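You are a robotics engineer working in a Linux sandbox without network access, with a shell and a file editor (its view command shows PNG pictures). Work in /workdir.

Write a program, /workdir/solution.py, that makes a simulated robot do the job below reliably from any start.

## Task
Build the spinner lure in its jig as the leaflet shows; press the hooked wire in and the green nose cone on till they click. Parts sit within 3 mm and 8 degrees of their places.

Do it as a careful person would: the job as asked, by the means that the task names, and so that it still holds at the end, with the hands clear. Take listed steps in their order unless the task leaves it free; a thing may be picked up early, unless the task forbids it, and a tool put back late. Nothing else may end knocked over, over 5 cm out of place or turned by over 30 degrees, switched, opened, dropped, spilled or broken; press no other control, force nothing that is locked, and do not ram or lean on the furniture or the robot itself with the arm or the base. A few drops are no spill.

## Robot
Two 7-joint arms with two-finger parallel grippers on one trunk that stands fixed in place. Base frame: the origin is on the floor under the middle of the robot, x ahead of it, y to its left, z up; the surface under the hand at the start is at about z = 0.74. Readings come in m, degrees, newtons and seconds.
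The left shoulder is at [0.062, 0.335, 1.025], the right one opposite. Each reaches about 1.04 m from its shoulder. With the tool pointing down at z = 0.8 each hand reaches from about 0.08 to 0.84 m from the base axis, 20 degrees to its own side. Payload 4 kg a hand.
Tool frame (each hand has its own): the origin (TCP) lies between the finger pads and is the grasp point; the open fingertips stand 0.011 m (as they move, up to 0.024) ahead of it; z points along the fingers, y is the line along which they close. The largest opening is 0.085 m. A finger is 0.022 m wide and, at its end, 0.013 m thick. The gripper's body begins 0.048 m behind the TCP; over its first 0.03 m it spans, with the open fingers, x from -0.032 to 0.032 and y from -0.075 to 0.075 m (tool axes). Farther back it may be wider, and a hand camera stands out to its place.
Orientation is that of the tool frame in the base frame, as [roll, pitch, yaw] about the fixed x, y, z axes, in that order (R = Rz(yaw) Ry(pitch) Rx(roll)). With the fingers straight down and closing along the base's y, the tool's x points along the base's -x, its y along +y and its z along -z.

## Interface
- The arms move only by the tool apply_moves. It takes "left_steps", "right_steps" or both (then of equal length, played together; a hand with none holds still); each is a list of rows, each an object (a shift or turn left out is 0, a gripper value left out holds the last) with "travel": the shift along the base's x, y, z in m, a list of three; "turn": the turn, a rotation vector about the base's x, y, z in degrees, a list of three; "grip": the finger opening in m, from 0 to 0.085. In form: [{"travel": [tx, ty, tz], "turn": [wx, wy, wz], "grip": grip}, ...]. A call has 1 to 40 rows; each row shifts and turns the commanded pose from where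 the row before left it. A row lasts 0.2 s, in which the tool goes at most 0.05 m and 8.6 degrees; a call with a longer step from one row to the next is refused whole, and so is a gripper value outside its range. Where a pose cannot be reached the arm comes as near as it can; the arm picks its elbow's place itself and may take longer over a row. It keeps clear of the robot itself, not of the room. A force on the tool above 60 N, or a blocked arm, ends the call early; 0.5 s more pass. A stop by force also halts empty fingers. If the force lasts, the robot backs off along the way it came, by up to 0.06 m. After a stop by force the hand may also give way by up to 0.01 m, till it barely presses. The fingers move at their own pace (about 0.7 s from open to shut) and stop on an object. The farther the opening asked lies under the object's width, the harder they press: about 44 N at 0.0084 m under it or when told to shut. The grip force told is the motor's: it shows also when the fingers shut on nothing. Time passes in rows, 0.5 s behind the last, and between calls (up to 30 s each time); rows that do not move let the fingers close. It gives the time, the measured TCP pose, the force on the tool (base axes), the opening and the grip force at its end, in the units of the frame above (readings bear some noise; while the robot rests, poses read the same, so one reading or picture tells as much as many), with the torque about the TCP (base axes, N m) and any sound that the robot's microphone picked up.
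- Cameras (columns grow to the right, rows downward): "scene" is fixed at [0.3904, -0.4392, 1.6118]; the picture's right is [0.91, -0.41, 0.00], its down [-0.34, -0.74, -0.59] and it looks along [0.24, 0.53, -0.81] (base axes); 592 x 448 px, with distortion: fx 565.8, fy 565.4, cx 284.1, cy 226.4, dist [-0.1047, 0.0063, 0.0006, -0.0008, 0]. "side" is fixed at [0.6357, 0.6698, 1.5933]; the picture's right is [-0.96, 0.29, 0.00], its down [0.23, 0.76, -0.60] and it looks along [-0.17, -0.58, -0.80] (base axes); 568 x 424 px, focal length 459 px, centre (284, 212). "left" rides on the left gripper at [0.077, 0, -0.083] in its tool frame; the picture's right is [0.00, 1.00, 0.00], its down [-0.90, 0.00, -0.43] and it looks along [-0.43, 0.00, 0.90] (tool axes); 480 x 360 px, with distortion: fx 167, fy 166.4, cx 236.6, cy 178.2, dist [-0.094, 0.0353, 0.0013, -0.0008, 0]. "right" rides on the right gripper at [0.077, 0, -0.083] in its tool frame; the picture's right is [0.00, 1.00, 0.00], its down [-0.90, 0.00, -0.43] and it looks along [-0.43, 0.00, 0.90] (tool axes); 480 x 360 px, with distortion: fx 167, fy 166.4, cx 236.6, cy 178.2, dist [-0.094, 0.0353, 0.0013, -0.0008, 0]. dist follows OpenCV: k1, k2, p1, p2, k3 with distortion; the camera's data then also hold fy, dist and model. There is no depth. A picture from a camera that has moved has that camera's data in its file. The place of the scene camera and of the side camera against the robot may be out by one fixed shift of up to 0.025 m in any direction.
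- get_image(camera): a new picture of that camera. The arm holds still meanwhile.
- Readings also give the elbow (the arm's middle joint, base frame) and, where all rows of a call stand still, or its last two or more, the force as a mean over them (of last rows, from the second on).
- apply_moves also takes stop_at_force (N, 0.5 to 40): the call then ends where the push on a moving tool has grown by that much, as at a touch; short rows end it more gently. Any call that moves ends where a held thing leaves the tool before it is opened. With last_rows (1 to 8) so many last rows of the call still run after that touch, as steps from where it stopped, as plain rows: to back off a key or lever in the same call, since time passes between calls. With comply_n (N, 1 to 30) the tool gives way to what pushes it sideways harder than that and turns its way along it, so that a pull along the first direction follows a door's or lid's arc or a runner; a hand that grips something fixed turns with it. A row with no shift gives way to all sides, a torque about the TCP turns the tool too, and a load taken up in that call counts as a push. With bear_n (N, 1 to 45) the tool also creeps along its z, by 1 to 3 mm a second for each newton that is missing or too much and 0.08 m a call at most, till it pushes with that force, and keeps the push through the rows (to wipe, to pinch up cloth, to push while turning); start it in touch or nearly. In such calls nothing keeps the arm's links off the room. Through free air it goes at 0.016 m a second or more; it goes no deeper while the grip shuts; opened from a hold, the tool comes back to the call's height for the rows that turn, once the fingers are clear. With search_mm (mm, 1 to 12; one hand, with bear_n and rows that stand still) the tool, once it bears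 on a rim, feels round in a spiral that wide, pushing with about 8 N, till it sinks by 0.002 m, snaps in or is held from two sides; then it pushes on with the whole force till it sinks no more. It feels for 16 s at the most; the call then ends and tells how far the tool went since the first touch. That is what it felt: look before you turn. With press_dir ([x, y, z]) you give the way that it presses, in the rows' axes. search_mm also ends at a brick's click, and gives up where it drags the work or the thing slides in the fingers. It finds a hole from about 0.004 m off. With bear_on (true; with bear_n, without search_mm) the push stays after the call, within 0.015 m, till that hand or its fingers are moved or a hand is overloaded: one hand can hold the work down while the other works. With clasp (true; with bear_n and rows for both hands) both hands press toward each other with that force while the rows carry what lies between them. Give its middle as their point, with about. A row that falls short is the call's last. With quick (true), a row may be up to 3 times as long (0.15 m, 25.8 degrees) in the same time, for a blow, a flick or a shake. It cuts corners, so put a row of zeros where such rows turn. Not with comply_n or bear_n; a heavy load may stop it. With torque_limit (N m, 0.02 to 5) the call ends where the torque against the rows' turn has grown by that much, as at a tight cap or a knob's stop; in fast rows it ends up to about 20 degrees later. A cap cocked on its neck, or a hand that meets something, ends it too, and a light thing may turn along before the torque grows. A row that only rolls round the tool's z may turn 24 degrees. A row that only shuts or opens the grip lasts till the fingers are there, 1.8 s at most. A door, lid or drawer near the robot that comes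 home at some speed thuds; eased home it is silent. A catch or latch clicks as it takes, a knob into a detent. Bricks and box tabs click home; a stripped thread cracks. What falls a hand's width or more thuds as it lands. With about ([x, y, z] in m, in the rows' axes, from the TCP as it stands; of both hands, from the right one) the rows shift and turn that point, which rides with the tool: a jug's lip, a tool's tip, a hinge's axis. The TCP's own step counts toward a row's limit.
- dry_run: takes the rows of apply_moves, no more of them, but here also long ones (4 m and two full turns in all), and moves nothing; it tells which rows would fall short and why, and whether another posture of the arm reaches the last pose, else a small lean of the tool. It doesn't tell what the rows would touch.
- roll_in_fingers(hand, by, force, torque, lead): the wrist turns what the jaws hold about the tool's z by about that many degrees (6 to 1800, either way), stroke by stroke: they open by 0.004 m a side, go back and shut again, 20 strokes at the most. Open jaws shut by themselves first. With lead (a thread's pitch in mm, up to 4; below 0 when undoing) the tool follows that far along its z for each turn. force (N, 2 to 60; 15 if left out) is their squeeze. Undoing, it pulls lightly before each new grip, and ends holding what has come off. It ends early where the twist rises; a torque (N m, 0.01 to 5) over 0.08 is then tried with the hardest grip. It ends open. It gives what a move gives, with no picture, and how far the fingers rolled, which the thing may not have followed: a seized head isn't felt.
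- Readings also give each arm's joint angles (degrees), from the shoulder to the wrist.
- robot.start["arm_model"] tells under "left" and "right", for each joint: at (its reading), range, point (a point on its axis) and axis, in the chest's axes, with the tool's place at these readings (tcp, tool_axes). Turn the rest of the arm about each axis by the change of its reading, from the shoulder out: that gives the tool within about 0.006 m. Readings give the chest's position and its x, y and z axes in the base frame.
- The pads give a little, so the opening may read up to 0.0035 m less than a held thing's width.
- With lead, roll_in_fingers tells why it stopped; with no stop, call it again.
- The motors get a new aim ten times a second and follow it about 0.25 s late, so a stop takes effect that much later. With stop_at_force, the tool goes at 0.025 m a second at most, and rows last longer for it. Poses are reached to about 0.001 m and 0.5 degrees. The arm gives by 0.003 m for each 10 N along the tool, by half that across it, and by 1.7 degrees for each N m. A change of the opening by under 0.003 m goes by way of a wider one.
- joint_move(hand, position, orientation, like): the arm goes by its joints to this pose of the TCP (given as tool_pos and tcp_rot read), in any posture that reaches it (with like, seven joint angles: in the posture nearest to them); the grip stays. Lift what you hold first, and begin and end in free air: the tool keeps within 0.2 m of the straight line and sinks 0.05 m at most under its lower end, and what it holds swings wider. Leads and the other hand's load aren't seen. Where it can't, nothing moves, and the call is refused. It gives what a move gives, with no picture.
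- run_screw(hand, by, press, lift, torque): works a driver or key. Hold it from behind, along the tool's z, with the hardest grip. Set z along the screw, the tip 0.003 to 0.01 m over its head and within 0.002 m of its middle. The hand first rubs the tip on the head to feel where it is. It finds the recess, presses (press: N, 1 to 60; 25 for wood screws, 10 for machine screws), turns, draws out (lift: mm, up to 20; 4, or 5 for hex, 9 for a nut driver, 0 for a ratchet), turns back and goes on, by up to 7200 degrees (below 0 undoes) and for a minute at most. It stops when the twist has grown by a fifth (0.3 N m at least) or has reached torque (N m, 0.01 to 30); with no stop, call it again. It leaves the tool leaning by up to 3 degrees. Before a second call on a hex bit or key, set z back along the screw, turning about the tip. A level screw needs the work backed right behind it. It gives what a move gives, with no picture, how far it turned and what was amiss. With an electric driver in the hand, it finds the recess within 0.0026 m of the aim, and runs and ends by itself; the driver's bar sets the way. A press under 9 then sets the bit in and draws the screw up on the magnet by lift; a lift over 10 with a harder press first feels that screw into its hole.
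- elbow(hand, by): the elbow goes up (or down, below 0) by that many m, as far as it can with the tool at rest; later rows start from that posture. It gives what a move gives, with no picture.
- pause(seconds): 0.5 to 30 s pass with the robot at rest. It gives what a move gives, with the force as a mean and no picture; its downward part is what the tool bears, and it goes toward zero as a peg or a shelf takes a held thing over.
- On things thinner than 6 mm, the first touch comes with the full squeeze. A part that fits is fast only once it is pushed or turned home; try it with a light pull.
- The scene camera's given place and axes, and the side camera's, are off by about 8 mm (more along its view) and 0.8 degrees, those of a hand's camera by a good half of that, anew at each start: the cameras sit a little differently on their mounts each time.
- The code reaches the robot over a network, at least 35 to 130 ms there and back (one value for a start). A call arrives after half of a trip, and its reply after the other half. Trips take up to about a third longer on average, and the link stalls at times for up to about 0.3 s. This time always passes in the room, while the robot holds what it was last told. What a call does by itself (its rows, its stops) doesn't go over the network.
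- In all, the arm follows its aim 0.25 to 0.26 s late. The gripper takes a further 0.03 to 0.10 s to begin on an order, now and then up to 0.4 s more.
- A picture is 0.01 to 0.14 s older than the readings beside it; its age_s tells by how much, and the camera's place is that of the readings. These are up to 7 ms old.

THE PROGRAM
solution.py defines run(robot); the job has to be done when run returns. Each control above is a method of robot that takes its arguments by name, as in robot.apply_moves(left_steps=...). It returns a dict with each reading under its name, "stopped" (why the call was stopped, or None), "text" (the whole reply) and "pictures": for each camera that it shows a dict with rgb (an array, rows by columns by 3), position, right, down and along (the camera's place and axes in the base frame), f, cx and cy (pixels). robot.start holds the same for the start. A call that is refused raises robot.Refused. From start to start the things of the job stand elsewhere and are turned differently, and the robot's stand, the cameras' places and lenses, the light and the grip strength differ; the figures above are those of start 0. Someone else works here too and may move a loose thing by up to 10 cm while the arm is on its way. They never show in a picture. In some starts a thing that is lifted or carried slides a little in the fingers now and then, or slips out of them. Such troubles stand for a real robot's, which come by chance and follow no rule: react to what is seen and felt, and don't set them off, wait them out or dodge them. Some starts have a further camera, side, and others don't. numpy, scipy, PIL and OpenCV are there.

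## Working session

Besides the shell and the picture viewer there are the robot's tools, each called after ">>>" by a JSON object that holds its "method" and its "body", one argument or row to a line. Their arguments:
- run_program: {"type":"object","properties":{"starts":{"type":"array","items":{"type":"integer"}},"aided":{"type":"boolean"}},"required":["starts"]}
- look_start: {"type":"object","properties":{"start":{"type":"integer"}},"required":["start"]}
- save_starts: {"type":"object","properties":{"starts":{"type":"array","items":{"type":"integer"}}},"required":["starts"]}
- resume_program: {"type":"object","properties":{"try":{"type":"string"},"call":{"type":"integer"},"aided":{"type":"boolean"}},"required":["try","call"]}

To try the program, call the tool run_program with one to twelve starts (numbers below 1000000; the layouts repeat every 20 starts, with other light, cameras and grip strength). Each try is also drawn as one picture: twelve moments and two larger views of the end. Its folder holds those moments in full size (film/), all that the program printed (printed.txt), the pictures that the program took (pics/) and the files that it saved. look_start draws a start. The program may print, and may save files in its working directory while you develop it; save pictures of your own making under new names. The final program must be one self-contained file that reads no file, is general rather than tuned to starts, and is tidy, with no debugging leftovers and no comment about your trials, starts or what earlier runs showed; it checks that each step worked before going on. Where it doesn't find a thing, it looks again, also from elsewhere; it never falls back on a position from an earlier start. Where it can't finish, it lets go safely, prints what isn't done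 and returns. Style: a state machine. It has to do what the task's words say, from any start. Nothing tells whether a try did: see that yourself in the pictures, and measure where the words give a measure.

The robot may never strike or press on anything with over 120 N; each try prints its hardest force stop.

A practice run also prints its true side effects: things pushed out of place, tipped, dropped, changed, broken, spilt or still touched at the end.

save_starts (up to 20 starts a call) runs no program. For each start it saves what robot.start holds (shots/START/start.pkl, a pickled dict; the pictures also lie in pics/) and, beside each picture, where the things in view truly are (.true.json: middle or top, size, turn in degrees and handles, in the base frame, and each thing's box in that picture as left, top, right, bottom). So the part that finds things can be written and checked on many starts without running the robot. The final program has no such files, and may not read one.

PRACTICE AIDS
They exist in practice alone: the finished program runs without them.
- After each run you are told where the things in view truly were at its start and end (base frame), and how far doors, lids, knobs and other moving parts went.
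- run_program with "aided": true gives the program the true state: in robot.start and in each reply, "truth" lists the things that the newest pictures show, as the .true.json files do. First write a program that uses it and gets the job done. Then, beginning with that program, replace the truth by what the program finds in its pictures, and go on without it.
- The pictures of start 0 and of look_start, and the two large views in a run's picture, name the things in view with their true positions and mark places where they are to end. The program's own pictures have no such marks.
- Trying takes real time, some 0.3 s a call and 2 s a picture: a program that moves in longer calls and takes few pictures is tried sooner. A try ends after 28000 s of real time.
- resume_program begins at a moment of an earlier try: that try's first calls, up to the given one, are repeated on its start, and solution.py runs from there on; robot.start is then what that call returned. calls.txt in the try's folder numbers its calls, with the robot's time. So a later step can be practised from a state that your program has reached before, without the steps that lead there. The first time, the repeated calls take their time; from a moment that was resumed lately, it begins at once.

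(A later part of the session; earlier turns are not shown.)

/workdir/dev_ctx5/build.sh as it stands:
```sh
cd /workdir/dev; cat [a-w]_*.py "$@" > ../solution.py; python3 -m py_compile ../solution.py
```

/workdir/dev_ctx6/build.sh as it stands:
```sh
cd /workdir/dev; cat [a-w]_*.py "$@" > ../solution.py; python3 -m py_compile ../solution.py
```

```bash
cd /workdir/dev; cat k_grasp.py l_things.py; cat xdev.py; cat odd.sh
```

```text
# --------------------------------------------------------------------- grasps

LET_GO = 0.009


def finger_points(gap):
    """Points in the tool frame on the ends of both fingers."""
    end = [(x, y, 0) for x in np.linspace(-0.011, 0.011, 7) for y in (0, 0.005, 0.01)]
    flanks = [(x, y, z) for x in (-0.011, 0, 0.011) for y, z in ((0.013, 0.004), (0.013, 0.02), (0, 0.02), (0.016, 0.035))]
    return np.array([[x, side * (gap / 2 + y), tip_reach(gap) - z] for side in (-1, 1) for x, y, z in end + flanks])


def pad_spots(deepest, corner=False):
    """Spots on the pads (off their middle, and back from their ends) down their middle or toward a corner."""
    depths = np.arange(deepest, 0.0008, -0.0002)
    return np.column_stack([(depths - 0.011) * corner, depths])


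def inset(spots):
    """How far spots lie within the pads."""
    return np.minimum(0.011 - np.abs(spots[..., 0]), spots[..., 1])


ANY_SPOTS = np.array([(aside, depth) for aside in (0, 3, -3, 5, -5, 7, -7, 8, -8, 9, -9)
                      for depth in (8, 6, 5, 4, 3.3, 2.7, 2.1, 1.5, 1)]) * MM
ANY_SPOTS = ANY_SPOTS[np.argsort(-inset(ANY_SPOTS).round(5), kind="stable")]


def hand_room(pose, gaps, balls):
    """How far the hand stays from some balls, at these openings."""
    if len(balls) == 0:
        return np.inf
    local, least = pose.into(balls[:, :3])[:, None], np.inf
    for gap in gaps:
        middles, half = finger_boxes(gap)
        rest = hand_balls(gap)[4:]
        distances = np.hstack([box_distance(local - middles, half), norm(local - rest[:, :3]) - rest[:, 3]])
        least = min(least, (distances.min(1) - balls[:, 3]).min())
    return least


class Grasp:
    """A way to take a thing: the tool's pose, the opening to come with and the width that is gripped."""

    def __init__(self, pose, opening, width, cost):
        self.pose, self.opening, self.cost = pose, opening, cost
        self.width = self.narrowest = width
        self.above, self.q = pose.moved(0.05 * UP), None


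def pinch(room, others, point, axes, width, spots, cost=0.0):
    """A list with the best grasp of a point with these tool axes, empty where the fingers have no room.

    The point comes to the first of some spots on the pads that the room allows. others are balls
    that the hand should keep clear of.
    """
    grasps, room = [], room.near(point, 0.06 + width / 2)
    places = point - np.column_stack([spots[:, 0], np.zeros(len(spots)), tip_reach(width) - spots[:, 1]]) @ axes.T
    for spare, more in ((0.016, 0), (0.011, 0.6), (0.007, 1.1)):
        if grasps and grasps[-1].cost < cost + more:
            break
        gaps = np.linspace(width, width + spare, 3)
        fingers = np.vstack([finger_points(gap) for gap in gaps]) @ axes.T
        clear = room.distance(places[:, None] + fingers, room.screens).min(1) > 1.5 * MM
        if clear.any():
            pose, hold = Pose(places[clear.argmax()], axes), inset(spots[clear.argmax()])
            free = min(hand_room(pose, gaps, others), room.distance(pose.p + fingers).min() + 0.0025, 0.004)
            grasps.append(Grasp(pose, width + spare, width,
                                cost + more + 10 * max(1 - hold / 0.004, 0) ** 2 + 6 * (1 - free / 0.004) ** 2))
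    return sorted(grasps, key=lambda grasp: grasp.cost)[:1]


def reachable(arm, grasps, limit, onward=lambda grasp: 0.0):
    """The cheapest grasp that the arm reaches, or None; onward tells the cost of what has to follow it."""
    best, least = None, np.inf
    for grasp in sorted(grasps, key=lambda grasp: grasp.cost):
        if grasp.cost > min(least - 0.3, limit):
            break
        grasp.q, cost = arm.posture(grasp.above, 0.002, gap=grasp.opening)
        if grasp.q is None or grasp.cost + cost > least:
            continue
        low = arm.kin.refined(grasp.q, grasp.pose)
        if low is None or arm.clearance(low, grasp.opening, reaching=True) < 0.001:
            continue
        cost += grasp.cost + onward(grasp)
        if cost < least:
            best, least = grasp, cost
    return best


def layings(thing, held, gap):
    """Tool poses that set a held thing down on the origin, each with a cost, the cheapest first."""
    options, hand = [], hand_balls(gap + LET_GO)[4:]
    fingers = np.vstack([finger_points(gap), finger_points(gap + LET_GO)])
    for axis, lean in [(EY, lean) for lean in range(-70, 71, 5)] + [(EX, lean) for lean in range(-40, 41, 5) if lean]:
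        tool = Pose([0, 0, 0], turn(axis, lean) @ leaning(0, 0))
        balls = balls_at(tool @ held, thing.balls)
        foot = (balls[:, 2] - balls[:, 3]).min()
        lowest = min(foot, tool.out(fingers)[:, 2].min(), (tool.out(hand[:, :3])[:, 2] - hand[:, 3]).min() - 0.002)
        options.append((thing.unrest((tool @ held).R) + 700 * (foot - lowest) + abs(lean) / 60,
                        tool.moved(-np.array([*balls[:, :2].mean(0), lowest]))))
    return sorted(options, key=lambda option: option[0])


# ------------------------------------------------------------ the lure's things
# Each can be found in pictures, fitted near a guess (lying or held), and grasped.


class Wire:
    name, balls = "hooked wire", WIRE_BALLS

    def find(self, views, ground):
        pose, score = find_wire(views, ground)
        return pose if score > 0.22 else None

    def inspect(self, arm, guess, ground):
        """Close pictures of the thing where it lies."""
        points = guess.out([[0.005, 0, 0.02], [0, 0, WIRE_TIP], [BEND, 0, WIRE_FOOT], [2 * BEND, 0, 0]])
        crosswise = [heading_of(guess.z) + side + off for off in (0, -25, 25, -45, 45) for side in (90, -90)]
        return (arm.look_at(points, (0.17, 0.2), crosswise, (-38, -26), (15, 28))
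                + arm.look_at(points, (0.16, 0.2), ALL_ROUND, (5, 15)))

    def fit(self, views, guess, ground):
        """The pose where it lies near a guess, and how plain that is in the pictures: from 1 up it is sure."""
        pose, score = fit_wire(views, guess, 0.003, (2, 2, 8))
        return pose, score / 0.28

    def fit_held(self, views, guess, tool=None):
        """The pose near a close guess. The pads of a tool that holds the wire keep it in their plane."""
        if tool is None:
            pose, score = fit_wire(views, guess, 0.003, (2, 2, 4))
        else:
            pads, endwise = np.abs(tool.y @ guess.R), abs(tool.z @ guess.z) > 0.7
            pose, score = fit_wire(views, guess, 0.003 - 0.0022 * pads, (*(0.6 + 4 * pads[:2]), 15 if endwise else 0.1),
                                   endwise, guess.into(tool.out(0.012 * UP))[2])
        return pose if score > 0.1 else None

    def gripped(self, held, gap):
        """The pose in the tool frame that the fingers bring the thing to as they shut to a gap."""
        return Pose(held.p * [1, 0, 1], swing(held.z, held.z * [1, 0, 1]) @ held.R)

    def unrest(self, axes):
        """The cost of laying the thing down with these axes."""
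        return np.arcsin(np.abs(axes[2])) @ [2, 0, 7]

    def grasps(self, room, pose, others):
        """Grasps from above on the collar or the shaft."""
        hook = balls_at(pose, WIRE_BALLS[WIRE_BALLS[:, 0] > 0.004] - [0, 0, 0, 0.002])
        return [grasp for along in (0.005, 0, 0.022, -0.022, 0.03, 0.04, 0.05, 0.06) for way in (1, -1)
                for grasp in pinch(room, np.vstack([others, hook]), pose.out([0, 0, along]), frame(-UP, way * pose.z),
                                   2 * (COLLAR_RADIUS if abs(along) < 0.015 else WIRE_RADIUS), pad_spots(0.008),
                                   25 * abs(along))]

    carrying_grasps = grasps


class Part:
    """A part that is threaded on: rings (height, radius) of its shape and its grip height in mm, and its colour."""

    reversible, keyed, bored_through, slipperiness = False, False, True, 8

    def __init__(self, name, rings, grip, tint=None, hues=None):
        self.name, self.tint, self.hues = name, tint, hues
        heights, self.radii = np.array(rings).T * MM
        self.half = heights[-1] / 2
        self.levels, self.grip = heights - self.half, grip * MM - self.half
        self.width = 2 * self.radii.max()
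        self.reach = np.hypot(self.levels, self.radii).max()
        self.balls = np.array([[*level(a)[:2] * (r - 0.004), np.clip(z, 0.003 - self.half, self.half - 0.003), 0.004]
                               for z in np.linspace(-self.half, self.half, 5) for a in range(0, 360, 36)
                               for r in [np.interp(z * 0.85, self.levels, self.radii)]])

    def tinted(self, rgb):
        """Above 0 where the picture has this part's colour."""
        return rgb @ np.array(self.tint, np.float32)

    def coloured(self, rgb):
        smooth = blur(rgb, 0.6)
        hue = (cv2.cvtColor(smooth, cv2.COLOR_RGB2HSV)[..., 0] + 60) % 360 - 60
        return (self.tinted(smooth) > 1.5) & (hue > self.hues[0]) & (hue < self.hues[1])

    def patches(self, rgb):
        mask = cv2.morphologyEx(self.coloured(rgb).astype(np.uint8), cv2.MORPH_CLOSE, np.ones((3, 3)))
        return ndimage.label(ndimage.binary_fill_holes(mask))[0]

    def extent(self, slopes):
        """How far the part reaches along directions whose parts along its bore are given."""
        slopes = np.asarray(slopes)[..., None]
        return (self.levels * slopes + self.radii * np.sqrt(np.clip(1 - slopes ** 2, 0, 1))).max(-1)

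    def find(self, views, ground):
        rivals = [part for part in PARTS if part.tint == self.tint == YELLOWISH and part is not self]
        return next((pose for pose, share in find_round(views, self, ground)
                     if share > 0.5 and all(fit_round(views, rival, pose, 0.01)[1] < share for rival in rivals)), None)

    def inspect(self, arm, guess, ground):
        views = arm.look_at(guess.p, (0.14, 0.16, 0.19), ALL_ROUND, (-40, -28), (12, 25))
        views += arm.look_at(guess.p, (0.14, 0.16, 0.19), ALL_ROUND, (0, 12), (32, 20, 5))
        pose, plain = self.fit(views, guess, ground) if views else (guess, 0)
        if plain > 0.7 and angle(pose.z, UP) > 12:
            ways = (0, 180) if abs(pose.z[2]) < 0.4 else (180 * (pose.z[2] < 0),)
            headings = [heading_of(pose.z) + way + off for off in (0, -30, 30, -60, 60) for way in ways]
            views += arm.look_at(pose.p, (0.14, 0.17), headings, (-42, -28), (12, 25))
        return views

    def fit(self, views, guess, ground):
        pose, share = fit_round(views, self, guess, 0.004)
        return self.resting(pose, ground), share / 0.6

    def resting(self, pose, ground):
        """The pose, set right onto the table or the board where it about stands on one."""
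        foot = pose.p[2] - self.half
        error = foot - ground.under(foot)
        return pose.moved(-error * UP) if abs(error) < 0.003 and abs(pose.z[2]) > 0.999 else pose

    def fit_held(self, views, guess, tool=None):
        def unlikely(axes):
            """Between the pads of a tool, a part rolls about the line along which they close."""
            lean = angle(axes, guess.z) / 10
            if tool is None or len(views) < 2:
                return 12 * (lean / len(views)) ** 2
            return 0.8 * np.log1p(lean ** 2) + ((axes - guess.z) @ tool.y / 0.13) ** 2

        pose, share = fit_round(views, self, guess, np.array([0.003, 0.003, 0.001 * len(views)]), unlikely)
        return pose if share > 0.5 else None

    def fit_seated(self, views, seat):
        return self.fit_held(views, seat)

    def gripped(self, held, gap):
        flip = turn(EX, 180 * (self.reversible and held.z[2] > 0))
        return Pose(held.p - held.out([0, 0, self.grip]) * EY, held.R @ flip)

    def unrest(self, axes):
        lean = angle(axes[:, 2] * (np.sign(axes[2, 2]) if self.reversible else 1), UP)
        return 6 * min(lean / np.degrees(np.arctan2(self.radii[0], self.half)), 1.6) ** 2

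    def holds(self, pose):
        """Headings in the part's frame from which the fingers may come, with the width and a cost for each."""
        return [(heading_of(pose.R[2]) + heading, self.width, 0) for heading in range(0, 360, 15)]

    def grasps(self, room, pose, others, tilts=((38, 0), (50, 1), (62, 2))):
        """Grasps from which the part can be threaded: the fingers lean against its bore and end above its foot."""
        grasps = []
        for end in [pose, pose @ Pose([0, 0, 0], turn(EX, 180))][:1 + self.reversible]:
            for (heading, width, cost), (tilt, more) in itertools.product(self.holds(end), tilts):
                axes = end.R @ leaning(heading, tilt)
                if axes[2, 2] < -0.4 and abs(axes[2, 1]) < 0.4:
                    deepest = min((self.grip + self.half - 0.0012) / bearing(0, tilt).sum(), 0.008)
                    grasps += pinch(room, others, end.out([0, 0, self.grip]), axes, width, pad_spots(deepest, True),
                                    cost + more + 6 * abs(axes[2, 1]))
        return grasps

    def rough_grasps(self, room, pose, others):
        """Grasps that do to carry the part to a better place."""
        grasps, balls = [], balls_at(pose, self.balls)
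        for heading in range(0, 360, 10):
            closing = level(heading + 90)
            spread, slope = (balls[:, :3] - pose.p) @ closing, abs(closing @ pose.z)
            low, high = (spread - balls[:, 3]).min(), (spread + balls[:, 3]).max()
            for tilt in (0, 10, -10, 17, -17, 30, -30, 45, -45, 55, 63):
                grasps += pinch(room, others, pose.p + (low + high) / 2 * closing, leaning(heading, tilt), high - low,
                                ANY_SPOTS, 1 + self.slipperiness * min(slope, 1.3 - slope))
        for grasp in grasps:
            grasp.narrowest = min(grasp.width, self.width, 2 * self.half)
        return grasps

    def carrying_grasps(self, room, pose, others):
        """Grasps from which the part can be stood up, and rough ones."""
        tilts = [(tilt, 0) for tilt in (0, 20, 45, 62, 70, 76, 82, 90, 110)]
        return self.grasps(room, pose, others, tilts) + self.rough_grasps(room, pose, others)


class Bead(Part):
    reversible, slipperiness = True, 2

    def __init__(self, name, diameter, height, tint, hues):
        rings = [(z + height / 2, np.sqrt(diameter ** 2 / 4 - z * z)) for z in np.linspace(-height / 2, height / 2, 11)]
        super().__init__(name, rings, height / 2, tint, hues)


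class Cone(Part):
    keyed, bored_through = True, False

    def __init__(self):
        super().__init__("nose cone", [(0, 7.2), (11, 7.3), (15, 6.3), (18, 4.9), (21, 3.0)], 7, GREENISH, (80, 170))
        self.balls = np.vstack([self.balls, [0, 0, self.half + 0.003, 0.003]])

    def fit(self, views, guess, ground):
        pose, plain = super().fit(views, guess, ground)
        return fit_eye(views, pose, self.half), plain

    def fit_held(self, views, guess, tool=None):
        pose = super().fit_held(views, guess, tool)
        return pose and fit_eye(views, pose, self.half)


class Propeller(Part):
    reversible, keyed = True, True

    def __init__(self):
        super().__init__("propeller", [(0, HUB_RADIUS / MM), (2 * HUB_HALF / MM, HUB_RADIUS / MM)], HUB_HALF / MM)
        self.balls = np.vstack([self.balls, np.column_stack([BLADE_POINTS, np.full(len(BLADE_POINTS), 0.001)])])

    def find(self, views, ground):
        pose, score = find_propeller(views, ground)
        return pose if score > 0.28 else None

    def fit(self, views, guess, ground):
        pose, score = max((fit_propeller(views, guess @ Pose([0, 0, 0], turn(EX, roll)))
                           for roll in (0, -25, 25, -55, 55, 90)), key=lambda result: result[1])
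        if angle(pose.z, UP) < 11:
            pose = Pose(pose.p, swing(pose.z, UP) @ pose.R)
        return self.resting(pose, ground), score / 0.33

    def fit_held(self, views, guess, tool=None):
        pose, score = fit_propeller(views, guess, np.array([0.002, 0.001, 0.0007]), 3, 3)
        bore = guess.z if min(angle(pose.z, guess.z), angle(pose.z, -guess.z)) < 18 else pose.z
        above = [view for view in views if angle(view.camera.p - pose.p, bore) < 35 and view.sees(pose.p[None], 0)[0]]
        blades = fit_propeller(above, pose, 0.0007, 2, 2)[0].x if 0 < len(above) < len(views) else pose.x
        return Pose(pose.p, frame(bore, blades)) if score > 0.2 else None

    def fit_seated(self, views, seat):
        """On the wire it may have spun to any heading."""
        pose, _ = max((fit_propeller(views, seat @ Pose([0, 0, 0], turn(UP, heading)), 0.001, 3, 1)
                       for heading in range(-90, 90, 15)), key=lambda result: result[1])
        return self.fit_held(views, Pose(seat.p, frame(seat.z, pose.x)))

    def gripped(self, held, gap):
        if gap > HUB_RADIUS:
            return super().gripped(held, gap) if abs(held.p[0]) < 0.013 else held
        side = -np.sign(held.p @ held.x)
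        middle, face = held.out([side * BLADE_MIDDLE, 0, 0]), held.R @ turn(EX, side * BLADE_PITCH) @ UP
        return Pose(middle * [1, 0, 1], swing(face, np.sign(face[1]) * EY)) @ Pose(held.p - middle, held.R)

    def holds(self, pose):
        return [(0, self.width, 0), (180, self.width, 0), (90, 2 * BLADE_TIP, 5), (270, 2 * BLADE_TIP, 5)]

    def rough_grasps(self, room, pose, others):
        """Grasps across a blade, the steeper the better. The fingers may turn it till it lies flat between them."""
        grasps = []
        for side, way, out, lean in itertools.product((-1, 1), (0, 180), (0, 0.007), (0, -14, 14)):
            chord, axes = pose.R @ turn(EX, side * BLADE_PITCH) @ EY, leaning(heading_of(pose.x) + way, 0) @ turn(EX, lean)
            point, flat = pose.out([side * (BLADE_MIDDLE + out), 0, 0]) + 0.002 * chord[2] * chord, abs(chord @ axes[:, 1])
            grasps += pinch(room, others, point, axes, 0.001 + (0.016 - 0.004 * abs(chord[2])) * flat,
                            pad_spots(0.0045), 2 * flat + 80 * out + abs(lean) / 14)
        for grasp in grasps:
            grasp.narrowest = 0.0008
        return grasps

    def guiding_grasps(self, pose):
        """Loose grasps that bring a blade of the threaded propeller to where this pose has it."""
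        return [Grasp(Pose(pose.p - 0.026 * level(inward) - 0.007 * UP - tip_reach(0.015) * axes[:, 2], axes), 0.052, 0.015, cost)
                for inward in heading_of(pose.x) + np.array([0, 180]) for way, tilt, cost in ((0, 15, 0), (180, -15, 0), (0, 28, 1))
                for axes in [leaning(inward + way, tilt)]]


REDDISH, YELLOWISH, GREENISH = (0.8, -1.25, 0), (0.2, 0.27, -1), (-0.85, 1, -0.4)
WIRE, PROPELLER, CONE = Wire(), Propeller(), Cone()
PARTS = [
    Part("orange skirt", [(0, 13.2), (3, 13.2), (10, 11.8), (18, 9.6), (26, 7.2)], 7, REDDISH, (12, 31)),
    Part("brass body", [(0, 7.6), (4, 8.9), (9, 9.4), (15, 9.1), (22, 7.9), (28, 6.0)], 11, YELLOWISH, (29, 65)),
    Bead("red bead", 18, 15, REDDISH, (-25, 12)),
    PROPELLER,
    Bead("yellow bead", 16, 13, YELLOWISH, (33, 65)),
    CONE,
]


import pickle, os, time as _time
np.set_printoptions(precision=4, suppress=True, linewidth=200)
class Spy:
    "records calls, pictures and truth"
    def __init__(s, robot, verbose=False):
        s._r = robot; s.start = robot.start; s.Refused = robot.Refused; s.truth = {}; s.n = 0; s.verbose = verbose; s.tag=''
        s._t(robot.start); s.last = robot.start; s.wall={}; s.calls=0
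    def _t(s, o):
        for t in o.get('truth', []) or []: s.truth[t['name']] = t
    def __getattr__(s, name):
        f = getattr(s._r, name)
        def g(**k):
            t0=_time.time()
            try: o = f(**k)
            except s.Refused as e: log('    REFUSED',name,k.get('hand'),str(e)[:100]); raise
            s.calls+=1; s._t(o); w=s.wall.setdefault(name,[0,0]); w[0]+=1; w[1]+=_time.time()-t0
            if 'left_tool_pos' in o: s.last = o
            if 'search_mm' in k: s.felt=(o['stopped'] or '')[:110],o.get('heard')
            if name == 'get_image':
                p = dict(o['pictures'][k['camera']]); p['cam'] = k['camera']; p['tag'] = s.tag
                p['read'] = {a: v for a, v in s.last.items() if a not in ('pictures', 'arm_model', 'text', 'truth')}
                p['truth'] = dict(s.truth)
                pickle.dump(p, open('p%03d.pkl' % s.n, 'wb')); s.n += 1
            return o
        return g
def setup(robot):
    spy = Spy(robot); room = Room(0.74)
    L, R = Arm(spy, 'left', room), Arm(spy, 'right', room); L.other, R.other = R, L
    return spy, room, L, R
def truth_room(spy, room):
    T = spy.truth
    if 'lure leaflet' in T:
        t = T['lure leaflet']; f = level(t['yaw'] + 90); b = np.array([*t['centre'][:2], 0.74]) - f * 0.0965
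        Rl = turn(UP, t['yaw'] + 90) @ turn(EY, 28)
        room.put('leaflet', Pose(b + Rl @ [0.1, 0, 0.15], Rl), [0.2, 0.44, 0.32])
    t = T['lure jig']; room.put('jig', Pose(t['centre'], turn(UP, t['yaw'])), t['size'])
    t = T['lure parts board']; b = Pose([*t['centre'][:2], 0.7445], turn(UP, t['yaw'])); room.put('board', b, [.32,.22,.009])
    room.put('holder', b @ Pose([-.105,.055,.02]), [.05,.025,.04])
def eye_pose(target, dist, heading, tilt, off=0):
    R = leaning(heading, tilt)
    d = R @ LENS.R @ np.array([0, -np.sin(np.radians(off)), np.cos(np.radians(off))])
    return Pose(np.array(target) - d * dist - R @ LENS.p, R)
def log(*a):
    with open('log.txt','a') as f: print(*a,file=f)
def best_view(a,target,dist,headings,tilts,off=5):
    C=[]
    for hd in headings:
        for t in tilts:
            P=eye_pose(target,dist,hd,t,off); q,c=a.posture(P,near=a.q,margin=0.012)
            if q is not None: C.append((c,hd,t,P,q))
    if not C: log('no view',target,headings,tilts); return None
    c,hd,t,P,q=min(C,key=lambda z:z[0]); a.go(P,q); log(a.side,a.robot.tag,hd,t,'%.1f'%c,np.round(q),a.reply['time']); return a.look()
def truth_wire(t):
    s=level(t['yaw']); d=level(t['yaw']-90)*np.sin(np.radians(t['tilt']))+UP*np.cos(np.radians(t['tilt']))
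    R=frame(d,s); return Pose(np.array(t['centre'])-R@[.011,0,.027],R)
def wire_error(W,t):
    return '%s dir %.1f tilt %.1f roll %.0f'%(np.round((W.out([.011,0,.027])-t['centre'])*1000,1),(heading_of(W.x)-t['yaw']+180)%360-180,angle(W.z,UP)-t['tilt'],np.degrees(np.arcsin(W.x[2])))
def truth_board(T):
    t=T['lure parts board']; return Pose([*t['centre'][:2],.749],turn(UP,t['yaw']+90))
NAMES=['lure skirt','brass lure body','red bead','lure propeller','yellow bead','nose cone']
def truth_balls(T,skip=()):
    B=[]
    for n in NAMES:
        if n in skip or n not in T: continue
        t=T[n]; c=np.array(t['centre'])
        if 'prop' in n: B+=[[*(c+level(t['yaw'])*u),.0075] for u in (-.021,-.01,0,.01,.021)]
        else: B+=[[*(c+UP*u),t['size'][0]/2] for u in np.array([-1,1])*max(0,t['size'][2]-t['size'][0])/2]
    return np.array(B)
def state(a,what):
    r=a.reply; log('%-14s t %.1f'%(what,r['time']),a.side[0],'p',np.round(a.pose.p*1000,1),'aim-p',np.round((a.aim.p-a.pose.p)*1000,1),'F',a.force,'T',r[a.side+'_wrist_torque'],'gap %.1f'%(a.gap*1000),r[a.side+'_grasp_force'],r['stopped'] or '',{k:v for k,v in r.items() if not k.startswith(('left','right','chest')) and k not in('text','time','stopped','truth','pictures')} or '')
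def prelude(robot):
    spy, room, L, R = setup(robot)
    spy.tag='start'; VL,VR=[L.look()],[R.look()]
    truth_room(spy, room); room.put('parts',Pose([.5,.1,.74]),[.7,.8,.07])
    B = np.array(spy.truth['lure parts board']['centre']); B[2]=0.745
    spy.tag='rcal'
    if L.pose.p[1]<B[1]+0.2: L.go(Pose([0.38,B[1]+0.25,1.08],L.pose.R))
    VR+=[best_view(R,B+[0,-.13,0],.24,[150,120],[15,5],10),best_view(R,B+[0,-.10,0],.22,[90,75],[50,45],10),best_view(R,B+[0,-.15,0],.22,[30,45,60],[25,15],10)]
    R.go(Pose([0.36,B[1]-0.62,0.98],leaning(70,20)))
    truth_room(spy, room)
    spy.tag='survey'
    for dy in (0.13,0.0,-0.15): VL.append(best_view(L,B+[0,dy,0],.26,[-90,-80,-100],[25,20],18))
    VL+=[best_view(L,B+[0,-.08,0],.26,[-20,-30],[45,35,25,15],10),best_view(L,B+[0,.08,0],.24,[30,10,-10],[10,0,20],15)]
    VL,VR=[v for v in VL if v],[v for v in VR if v]
    calibrate(R,VR,truth_board(spy.truth)); top,_=calibrate(L,VL,truth_board(spy.truth))
    return spy,room,L,R,VL,Ground(top,.74)
def resumed(robot,run):
    s=pickle.load(open('/workdir/runs/007_start22/start.pkl','rb')) if not os.path.exists('/workdir/runs/%s/start.pkl'%run) else pickle.load(open('/workdir/runs/%s/start.pkl'%run,'rb'))
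    log([k for k in robot.start])
    r=robot.pause(seconds=.5); st=dict(s); st.update(r); st['truth']=s['truth']+list(r.get('truth') or []); robot.start=st
    spy,room,L,R=setup(robot); C=pickle.load(open('/workdir/runs/%s/lens.pkl'%run,'rb')); pickle.dump(C,open('lens.pkl','wb'))
    L.lens,R.lens=Pose(*C['left']),Pose(*C['right']); L.look(); R.look()
    truth_room(spy, room); room.put('parts',Pose([.5,.1,.74]),[.7,.8,.07])
    return spy,room,L,R
BYNAME=dict(zip(NAMES,PARTS))
def truth_part(T,n):
    t=T[n]; c=np.array(t['centre'])
    if n=='nose cone' and t['tilt']<10: c=c-.003*UP
    return c
def part_error(P,T,n):
    return '%s tilt %.0f/%d'%(np.round((P.p-truth_part(T,n))*1000,1),angle(P.z,UP),T[n]['tilt'])
def truth_jig(T):
    t=T['lure jig']; return Pose([*t['centre'][:2],.792],turn(UP,t['yaw']+90))
def truth_leaflet(T):
    t=T['lure leaflet']; return Pose(np.array([*t['centre'][:2],.74])-level(t['yaw']+90)*.0965,turn(UP,t['yaw']+90))
def flat_error(P,Q):
    return 'None' if P is None else '%s %.1f'%(np.round(Q.into(P.p)*1000,1),(heading_of(P.x)-heading_of(Q.x)+90)%180-90)
def leaflet_box(room,name,P):
    room.screen(name,P@Pose(LEAFLET_LEAN@(LEAFLET_SIZE*[.5,0,.5]),LEAFLET_LEAN),LEAFLET_SIZE+.012)
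def prop_error(P,T):
    t=T['lure propeller']; return '%s yaw %.0f tilt %.0f/%d'%(np.round((P.p-t['centre'])*1000,1),(heading_of(P.x)-t['yaw']+90)%180-90,angle(P.z,UP),t['tilt'])
# prints the unusual lines of logs
for d in "$@"; do echo "== $d"; awk '/^[a-z]/{st=$0; shown=0; if($0~/^(search|set_aside|straighten|tamp|give_up|END|Trace)/){print; shown=1}; next} /!!| stop |no view|unseen|REFUSED|None$|Error/{if(!shown){print st; shown=1}; print}' $d/log.txt | sed 's/ cpu[0-9]*//; s/{.*//' | cut -c1-${W:-130}; done
```

```bash
cd /workdir/dev; sh build.sh xdev.py xjob.py && echo ok
```

```text
ok
```

>>> {"method": "run_program", "body": {
  "starts": [51,85,88,89,90,91],
  "aided": true
}}

```text
start 51: the program ran to its end; ended at 1729 s after 889 calls; force stops 0; side effects: none; picture: runs/027_start51/film.png
truly, at the start (base frame, m): lure skirt middle [0.593, 0.202, 0.753], turned -178.0 degrees; brass lure body middle [0.28, 0.266, 0.754], turned 154.0 degrees; red bead middle [0.351, 0.178, 0.757], turned 11.0 degrees; lure propeller middle [0.52, 0.124, 0.756], turned 168.0 degrees; yellow bead middle [0.522, -0.028, 0.748], turned 69.0 degrees; hooked wire middle [0.408, -0.016, 0.748], turned 111.0 degrees; nose cone middle [0.391, 0.055, 0.763], turned 36.0 degrees; lure jig middle [0.41, -0.215, 0.766], turned -90.0 degrees; lure parts board middle [0.42, 0.145, 0.761], turned -90.0 degrees; red beaded hook middle [0.509, -0.512, 0.756], turned -76.0 degrees; lure leaflet middle [0.758, 0.029, 0.873], turned -79.0 degrees; blue beaded hook middle [0.412, -0.526, 0.756], turned -96.0 degrees; yellow beaded hook middle [0.327, -0.508, 0.756], turned -82.0 degrees
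truly, at the end (base frame, m): lure skirt middle [0.412, -0.2, 0.837], turned 88.0 degrees; brass lure body middle [0.412, -0.2, 0.864], turned -131.0 degrees; red bead middle [0.412, -0.2, 0.885], turned 180.0 degrees; lure propeller middle [0.412, -0.2, 0.9], turned 94.0 degrees; yellow bead middle [0.412, -0.2, 0.913], turned 78.0 degrees; hooked wire middle [0.412, -0.211, 0.843], turned -88.0 degrees; nose cone middle [0.412, -0.2, 0.935], turned 93.0 degrees; blue beaded hook middle [0.412, -0.526, 0.756], turned -96.0 degrees; yellow beaded hook middle [0.327, -0.508, 0.756], turned -82.0 degrees; red beaded hook middle [0.509, -0.512, 0.756], turned -76.0 degrees; yellow rig braid middle [0.341, -0.613, 0.75]; blue rig braid middle [0.421, -0.628, 0.75]; rig parts board middle [0.42, -0.625, 0.747], turned -90.0 degrees; red rig braid middle [0.508, -0.619, 0.75]; yellow lead weight middle [0.346, -0.697, 0.757], turned -104.0 degrees; lure jig middle [0.412, -0.213, 0.766], turned -88.0 degrees
The hooked wire is in place.
Setback: the orange skirt has left the left hand.
The orange skirt is in place.
The brass body is in place.
Setback: the left arm was stopped: stopped (left hand): the held thing left the tool; the commanded pose is now the measured one.
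The red bead is in place.
Setback: the left hand has no proper hold of the propeller.
The propeller is in place.
Setback: the yellow bead does not go onto the wire.
The yellow bead is in place.
Setback: the left arm was stopped: stopped (left hand): the held thing left the tool; the commanded pose is now the measured one.
Setback: the left arm has no free way.
Setback: the left arm has no free way.
Setback: the left arm has no free way.
The nose cone is in place.
The lure is built.

start 85: the program ran to its end; ended at 1098 s after 458 calls; force stops 0; side effects: none; picture: runs/027_start85/film.png
truly, at the start (base frame, m): lure skirt middle [0.312, 0.182, 0.762], turned -126.0 degrees; brass lure body middle [0.536, -0.003, 0.754], turned 161.0 degrees; red bead middle [0.562, 0.155, 0.747], turned -139.0 degrees; lure propeller middle [0.453, 0.021, 0.747], turned 157.0 degrees; yellow bead middle [0.338, 0.395, 0.746], turned -105.0 degrees; hooked wire middle [0.515, 0.375, 0.743], turned 85.0 degrees; nose cone middle [0.378, 0.081, 0.763], turned -142.0 degrees; lure jig middle [0.41, -0.165, 0.766], turned -90.0 degrees; lure leaflet middle [0.738, 0.035, 0.873], turned -78.0 degrees; lure parts board middle [0.42, 0.195, 0.761], turned -90.0 degrees
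truly, at the end (base frame, m): lure skirt middle [0.41, -0.152, 0.837], turned -65.0 degrees; brass lure body middle [0.336, -0.064, 0.749], turned 66.0 degrees; red bead middle [0.562, 0.155, 0.747], turned -139.0 degrees; lure propeller middle [0.453, 0.021, 0.747], turned 157.0 degrees; yellow bead middle [0.338, 0.395, 0.746], turned -105.0 degrees; hooked wire middle [0.41, -0.163, 0.843], turned -91.0 degrees; nose cone middle [0.378, 0.081, 0.763], turned -142.0 degrees; lure jig middle [0.41, -0.165, 0.766], turned -90.0 degrees; blue beaded hook middle [0.412, -0.476, 0.756], turned -96.0 degrees; yellow beaded hook middle [0.327, -0.458, 0.756], turned -82.0 degrees; red beaded hook middle [0.509, -0.462, 0.756], turned -76.0 degrees; lure parts board middle [0.42, 0.195, 0.761], turned -90.0 degrees; yellow rig braid middle [0.341, -0.563, 0.75]; blue rig braid middle [0.421, -0.578, 0.75]; rig parts board middle [0.42, -0.575, 0.747], turned -90.0 degrees; red rig braid middle [0.508, -0.569, 0.75]
The hooked wire is in place.
The orange skirt is in place.
Setback: the left arm was stopped: stopped (left hand): the held thing left the tool; the commanded pose is now the measured one.
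Setback: the left arm has no free way.
Setback: the left arm has no free way.
Setback: the left arm has no free way.
Setback: the left arm has no free way.
Setback: the left arm has no free way.
Setback: the left arm has no free way.
Setback: the left arm has no free way.
Setback: the left arm has no free way.
Setback: the left arm has no free way.
Setback: the left arm has no free way.
Setback: the left arm has no free way.
Setback: the left arm has no free way.
Setback: the left arm has no free way.
Setback: the left arm has no free way.
Setback: the left arm has no free way.
Setback: the left arm has no free way.
Setback: the left arm has no free way.
Setback: the left arm has no free way.
Setback: the left arm has no free way.
Setback: the left arm has no free way.
Setback: the left arm has no free way.
Setback: the left arm has no free way.
Setback: the left arm has no free way.
Not done: fitting the brass body, fitting the red bead, fitting the propeller, fitting the yellow bead, fitting the nose cone.

start 88: the program ran to its end; ended at 768 s after 426 calls; force stops 0; side effects: none; picture: runs/027_start88/film.png
truly, at the start (base frame, m): lure skirt middle [0.34, 0.19, 0.753], turned 151.0 degrees; brass lure body middle [0.405, 0.428, 0.754], turned 18.0 degrees; red bead middle [0.616, 0.301, 0.747], turned -142.0 degrees; lure propeller middle [0.353, 0.235, 0.749], turned 14.0 degrees; yellow bead middle [0.45, 0.363, 0.755], turned 30.0 degrees; hooked wire middle [0.35, 0.143, 0.747], turned -26.0 degrees; nose cone middle [0.329, 0.378, 0.754], turned 136.0 degrees; lure jig middle [0.46, -0.115, 0.766], turned -90.0 degrees; lure parts board middle [0.47, 0.245, 0.761], turned -90.0 degrees; lure leaflet middle [0.76,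 -0.021, 0.873], turned -86.0 degrees
truly, at the end (base frame, m): lure skirt middle [0.46, -0.101, 0.837], turned -134.0 degrees; brass lure body middle [0.46, -0.101, 0.864], turned 16.0 degrees; red bead middle [0.461, -0.101, 0.885], turned -156.0 degrees; lure propeller middle [0.461, -0.101, 0.9], turned 91.0 degrees; yellow bead middle [0.46, -0.101, 0.913], turned 31.0 degrees; hooked wire middle [0.46, -0.112, 0.843], turned -90.0 degrees; nose cone middle [0.461, -0.101, 0.935], turned -91.0 degrees; yellow beaded hook middle [0.377, -0.408, 0.756], turned -82.0 degrees; blue beaded hook middle [0.462, -0.425, 0.756], turned -96.0 degrees; yellow rig braid middle [0.391, -0.513, 0.75]; red beaded hook middle [0.559, -0.412, 0.756], turned -76.0 degrees; blue rig braid middle [0.471, -0.528, 0.75]; rig parts board middle [0.47, -0.525, 0.747], turned -90.0 degrees; yellow lead weight middle [0.396, -0.597, 0.757], turned -104.0 degrees; red rig braid middle [0.558, -0.519, 0.75]; lure jig middle [0.46, -0.114, 0.766], turned -90.0 degrees
The hooked wire is in place.
The orange skirt is in place.
The brass body is in place.
The red bead is in place.
The propeller is in place.
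The yellow bead is in place.
The nose cone is in place.
The lure is built.

start 89: the program crashed; ended at 746 s after 448 calls; force stops 0; side effects: none; picture: runs/027_start89/film.png
truly, at the start (base frame, m): lure skirt middle [0.299, -0.059, 0.758], turned -157.0 degrees; brass lure body middle [0.294, 0.087, 0.754], turned -107.0 degrees; red bead middle [0.391, 0.061, 0.756], turned -82.0 degrees; lure propeller middle [0.41, 0.213, 0.749], turned -102.0 degrees; yellow bead middle [0.552, 0.088, 0.746], turned -175.0 degrees; hooked wire middle [0.334, 0.235, 0.745], turned 171.0 degrees; nose cone middle [0.469, 0.241, 0.754], turned 158.0 degrees; lure leaflet middle [0.77, -0.14, 0.873], turned -90.0 degrees; lure jig middle [0.41, -0.315, 0.766], turned -90.0 degrees; lure parts board middle [0.42, 0.045, 0.761], turned -90.0 degrees
truly, at the end (base frame, m): lure skirt middle [0.41, -0.302, 0.837], turned -73.0 degrees; brass lure body middle [0.41, -0.302, 0.864], turned -33.0 degrees; red bead middle [0.41, -0.302, 0.885], turned -38.0 degrees; lure propeller middle [0.41, -0.302, 0.9], turned -92.0 degrees; yellow bead middle [0.41, -0.302, 0.913], turned -108.0 degrees; hooked wire middle [0.41, -0.313, 0.843], turned -90.0 degrees; nose cone middle [0.41, -0.302, 0.935], turned -89.0 degrees; lure jig middle [0.41, -0.315, 0.766], turned -90.0 degrees; lure parts board middle [0.42, 0.045, 0.761], turned -90.0 degrees
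The hooked wire is in place.
The orange skirt is in place.
The brass body is in place.
The red bead is in place.
The propeller is in place.
The yellow bead is in place.
Setback: the propeller is not to be seen on the wire.
Traceback (most recent call last):
  File "solution.py", line 2644, in run
    try: b.run()
         ~~~~~^^
  File "solution.py", line 1843, in run
    state = state()
  File "solution.py", line 2597, in g
    try: return f(self)
                ~^^^^^^
  File "solution.py", line 2090, in check
    self.refit_wire(views, seat_of(part).p[2] + part.half)
    ~~~~~~~~~~~~~~~^^^^^^^^^^^^^^^^^^^^^^^^^^^^^^^^^^^^^^^
  File "solution.py", line 2587, in g
    r=f(self,*a,**k)
  File "solution.py", line 2216, in refit_wire
    wire, seen = fit_shaft(views, jig @ WIRE_IN_JIG if jig else before, bare + 0.002)
                 ~~~~~~~~~^^^^^^^^^^^^^^^^^^^^^^^^^^^^^^^^^^^^^^^^^^^^^^^^^^^^^^^^^^^
  File "solution.py", line 1184, in fit_shaft
    ways, offsets, weights = (np.array(a) for a in zip(*(shaft_offset(view, wire, lowest) for view in views)))
                                                   ~~~^^^^^^^^^^^^^^^^^^^^^^^^^^^^^^^^^^^^^^^^^^^^^^^^^^^^^^^
  File "solution.py", line 1184, in <genexpr>
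    ways, offsets, weights = (np.array(a) for a in zip(*(shaft_offset(view, wire, lowest) for view in views)))
                                                         ~~~~~~~~~~~~^^^^^^^^^^^^^^^^^^^^
  File "solution.py", line 1166, in shaft_offset
    sideways = unit(np.cross(wire.z, view.camera.p - points[0]))
                                                     ~~~~~~^^^
IndexError: index 0 is out of bounds for axis 0 with size 0

start 90: the program ran to its end; ended at 721 s after 427 calls; force stops 0; side effects: none; picture: runs/027_start90/film.png
truly, at the start (base frame, m): lure skirt middle [0.663, 0.026, 0.753], turned -14.0 degrees; brass lure body middle [0.521, 0.086, 0.763], turned -129.0 degrees; red bead middle [0.368, 0.216, 0.747], turned 113.0 degrees; lure propeller middle [0.47, 0.125, 0.756], turned -8.0 degrees; yellow bead middle [0.623, 0.046, 0.755], turned -93.0 degrees; hooked wire middle [0.676, 0.301, 0.746], turned -34.0 degrees; nose cone middle [0.667, 0.174, 0.754], turned -54.0 degrees; lure jig middle [0.51, -0.215, 0.766], turned -90.0 degrees; lure parts board middle [0.52, 0.145, 0.761], turned -90.0 degrees; yellow beaded hook middle [0.427, -0.508, 0.756], turned -82.0 degrees; blue beaded hook middle [0.512, -0.525, 0.756], turned -96.0 degrees; red beaded hook middle [0.609, -0.512, 0.756], turned -76.0 degrees
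truly, at the end (base frame, m): lure skirt middle [0.511, -0.201, 0.837], turned -105.0 degrees; brass lure body middle [0.511, -0.202, 0.864], turned -112.0 degrees; red bead middle [0.511, -0.201, 0.885], turned 157.0 degrees; lure propeller middle [0.511, -0.202, 0.9], turned 88.0 degrees; yellow bead middle [0.51, -0.202, 0.913], turned -93.0 degrees; hooked wire middle [0.51, -0.212, 0.843], turned -90.0 degrees; nose cone middle [0.51, -0.201, 0.935], turned -89.0 degrees; yellow beaded hook middle [0.427, -0.508, 0.756], turned -82.0 degrees; blue beaded hook middle [0.512, -0.525, 0.756], turned -96.0 degrees; yellow rig braid middle [0.441, -0.613, 0.75]; rig parts board middle [0.52, -0.625, 0.747], turned -90.0 degrees; red beaded hook middle [0.609, -0.512, 0.756], turned -76.0 degrees; yellow lead weight middle [0.446, -0.697, 0.757], turned -104.0 degrees; red rig braid middle [0.608, -0.619, 0.75]; lure jig middle [0.51, -0.214, 0.766], turned -90.0 degrees; lure parts board middle [0.52, 0.145, 0.761], turned -90.0 degrees
The hooked wire is in place.
The orange skirt is in place.
The brass body is in place.
The red bead is in place.
The propeller is in place.
The yellow bead is in place.
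The nose cone is in place.
The lure is built.

start 91: the program ran to its end; ended at 750 s after 430 calls; force stops 0; side effects: none; picture: runs/027_start91/film.png
truly, at the start (base frame, m): lure skirt middle [0.593, 0.201, 0.753], turned -179.0 degrees; brass lure body middle [0.28, 0.266, 0.754], turned 154.0 degrees; red bead middle [0.351, 0.178, 0.757], turned 11.0 degrees; lure propeller middle [0.52, 0.124, 0.756], turned 168.0 degrees; yellow bead middle [0.522, -0.028, 0.748], turned 69.0 degrees; hooked wire middle [0.408, -0.016, 0.748], turned 111.0 degrees; nose cone middle [0.391, 0.055, 0.763], turned 36.0 degrees; lure parts board middle [0.42, 0.145, 0.761], turned -90.0 degrees; lure jig middle [0.41, -0.215, 0.766], turned -90.0 degrees; lure leaflet middle [0.758, 0.029, 0.873], turned -79.0 degrees; red beaded hook middle [0.509, -0.512, 0.756], turned -76.0 degrees; blue beaded hook middle [0.412, -0.526, 0.756], turned -96.0 degrees
truly, at the end (base frame, m): lure skirt middle [0.409, -0.202, 0.837], turned 59.0 degrees; brass lure body middle [0.41, -0.202, 0.864], turned -136.0 degrees; red bead middle [0.41, -0.202, 0.885], turned 29.0 degrees; lure propeller middle [0.41, -0.202, 0.9], turned 89.0 degrees; yellow bead middle [0.41, -0.202, 0.913], turned 44.0 degrees; hooked wire middle [0.41, -0.213, 0.843], turned -89.0 degrees; nose cone middle [0.41, -0.202, 0.935], turned 94.0 degrees; blue beaded hook middle [0.412, -0.526, 0.756], turned -96.0 degrees; yellow beaded hook middle [0.327, -0.508, 0.756], turned -82.0 degrees; red beaded hook middle [0.509, -0.512, 0.756], turned -76.0 degrees; yellow rig braid middle [0.34, -0.613, 0.75]; blue rig braid middle [0.42, -0.628, 0.75]; rig parts board middle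 [0.42, -0.625, 0.747], turned -90.0 degrees; yellow lead weight middle [0.346, -0.697, 0.757], turned -104.0 degrees; lure jig middle [0.41, -0.215, 0.766], turned -90.0 degrees; lure parts board middle [0.42, 0.145, 0.761], turned -90.0 degrees
Setback: the fingers have no way to the hooked wire.
The hooked wire is in place.
The orange skirt is in place.
The brass body is in place.
The red bead is in place.
The propeller is in place.
Setback: the yellow bead no longer lies where it was seen.
The yellow bead is in place.
The nose cone is in place.
The lure is built.
```

```bash
cd /workdir/runs; W=150 sh ../dev/odd.sh 027_start51 027_start89 027_start91; echo; grep -n -A12 "thread:brass" 027_start85/log.txt | cut -c1-170 | head -60
```

```text
== 027_start51
insert:hooked wire c66 p18 t144
    REFUSED joint_move left it found no way there; nothing moved
thread:orange skirt c114 p24 t250
  !! the orange skirt has left the left hand
check:orange skirt c129 p24 t277
    unseen orange skirt
  seated None None None
    unseen orange skirt
  seated None None None
search:orange skirt c145 p31 t309
slide_down:brass body c233 p48 t462
    l stop  short 8.7 F [-0.9  1.7 -0.5] load [ 410.8 -201.4  874.3] 
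thread:red bead c260 p53 t499
  !! the left arm was stopped: stopped (left hand): the held thing left the tool; the commanded pose is now the measured one
set_aside:propeller c325 p71 t621
pick:propeller c358 p74 t681
  !! the left hand has no proper hold of the propeller
recover:propeller c371 p75 t715
    l stop  short 0.8 F [ 0.4 -0.6  0.9] load [467.5  21.8 757.3] 
search:yellow bead c447 p92 t864
thread:yellow bead c494 p104 t939
    no view right [ 0.411 -0.202  0.93 ] [40. 52. 64.]
    no view right [ 0.411 -0.203  0.93 ] [40. 52. 64.]
    no view right [ 0.411 -0.203  0.931] [40. 52. 64.]
  !! the yellow bead does not go onto the wire
recover:yellow bead c532 p110 t1004
    l stop  short 3.6 F [-0.1 -0.2 -0.3] load [410.1 -13.3 760. ] 
search:yellow bead c547 p112 t1038
set_aside:nose cone c628 p130 t1177
set_aside:nose cone c655 p134 t1232
    l stop  short 2.0 F [-0.5 -0.7  0.6] load [497.7   5.8 762.4] 
thread:nose cone c692 p138 t1308
  !! the left arm was stopped: stopped (left hand): the held thing left the tool; the commanded pose is now the measured one
search:nose cone c705 p140 t1347
set_aside:nose cone c726 p146 t1385
    l stop  short 1.3 F [-0.4  0.2 -0.1] load [ 443.1 -334.   752.9] 
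pick:nose cone c764 p149 t1455
  !! the left arm has no free way
pick:nose cone c780 p151 t1504
  !! the left arm has no free way
search:nose cone c801 p154 t1575
    no view left [ 0.439 -0.331  0.74 ] [50 25 75]
pick:nose cone c822 p158 t1609
  !! the left arm has no free way
== 027_start89
set_aside:hooked wire c31 p14 t78
check:brass body c211 p39 t385
    unseen brass body
  seated None None None
set_aside:propeller c274 p55 t481
check_blades:nose cone c432 p82 t718
  seated None None None
  !! the propeller is not to be seen on the wire
check:nose cone c440 p84 t736
    unseen nose cone
  seated None None None
  !! Error Traceback (most recent call last):
IndexError: index 0 is out of bounds for axis 0 with size 0
IndexError: index 0 is out of bounds for axis 0 with size 0
== 027_start91
set_aside:hooked wire c32 p14 t81
  !! the fingers have no way to the hooked wire
insert:hooked wire c74 p20 t157
    no view left [ 0.404 -0.217  0.817] [-127. -139. -115.]
search:yellow bead c302 p56 t563
pick:yellow bead c320 p64 t599
    unseen yellow bead
  !! the yellow bead no longer lies where it was seen
pick:yellow bead c335 p68 t627
    unseen yellow bead
slide_down:yellow bead c366 p72 t665
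    l stop  short 13.8 F [0.  0.2 0.3] load [ 410.8 -201.   928.8] 
    l stop  short 13.7 F [-0.7 -0.1 -0.2] load [ 410.8 -201.   928.7] 
    l stop  short 13.5 F [-0.1 -0.2 -1.1] load [ 410.8 -201.   928.5] 

40:thread:brass body c165 p32 t306 cpu33
41-  !! the left arm was stopped: stopped (left hand): the held thing left the tool; the commanded pose is now the measured one
42-recover:brass body c168 p32 t310 cpu33
43-locate:brass body c170 p32 t316 cpu33
44-  at [143.9  21.  102.7] tilt 0/101 search
45-search:brass body c175 p34 t326 cpu34
46-  places(3) bras [-1.3 -0.1  0.1] tilt 109/101
47-locate:brass body c182 p37 t340 cpu35
48-  at [ 0.3 -0.2 -0.5] tilt 100/101 pick
49-pick:brass body c192 p40 t361 cpu37
50-set_aside:brass body c192 p40 t361 cpu37
51-  grasp l cost 3.4 open 34/18 head 180 tilt 45 [ 7.   0.2 18.5]
52-  !! the left arm has no free way
```

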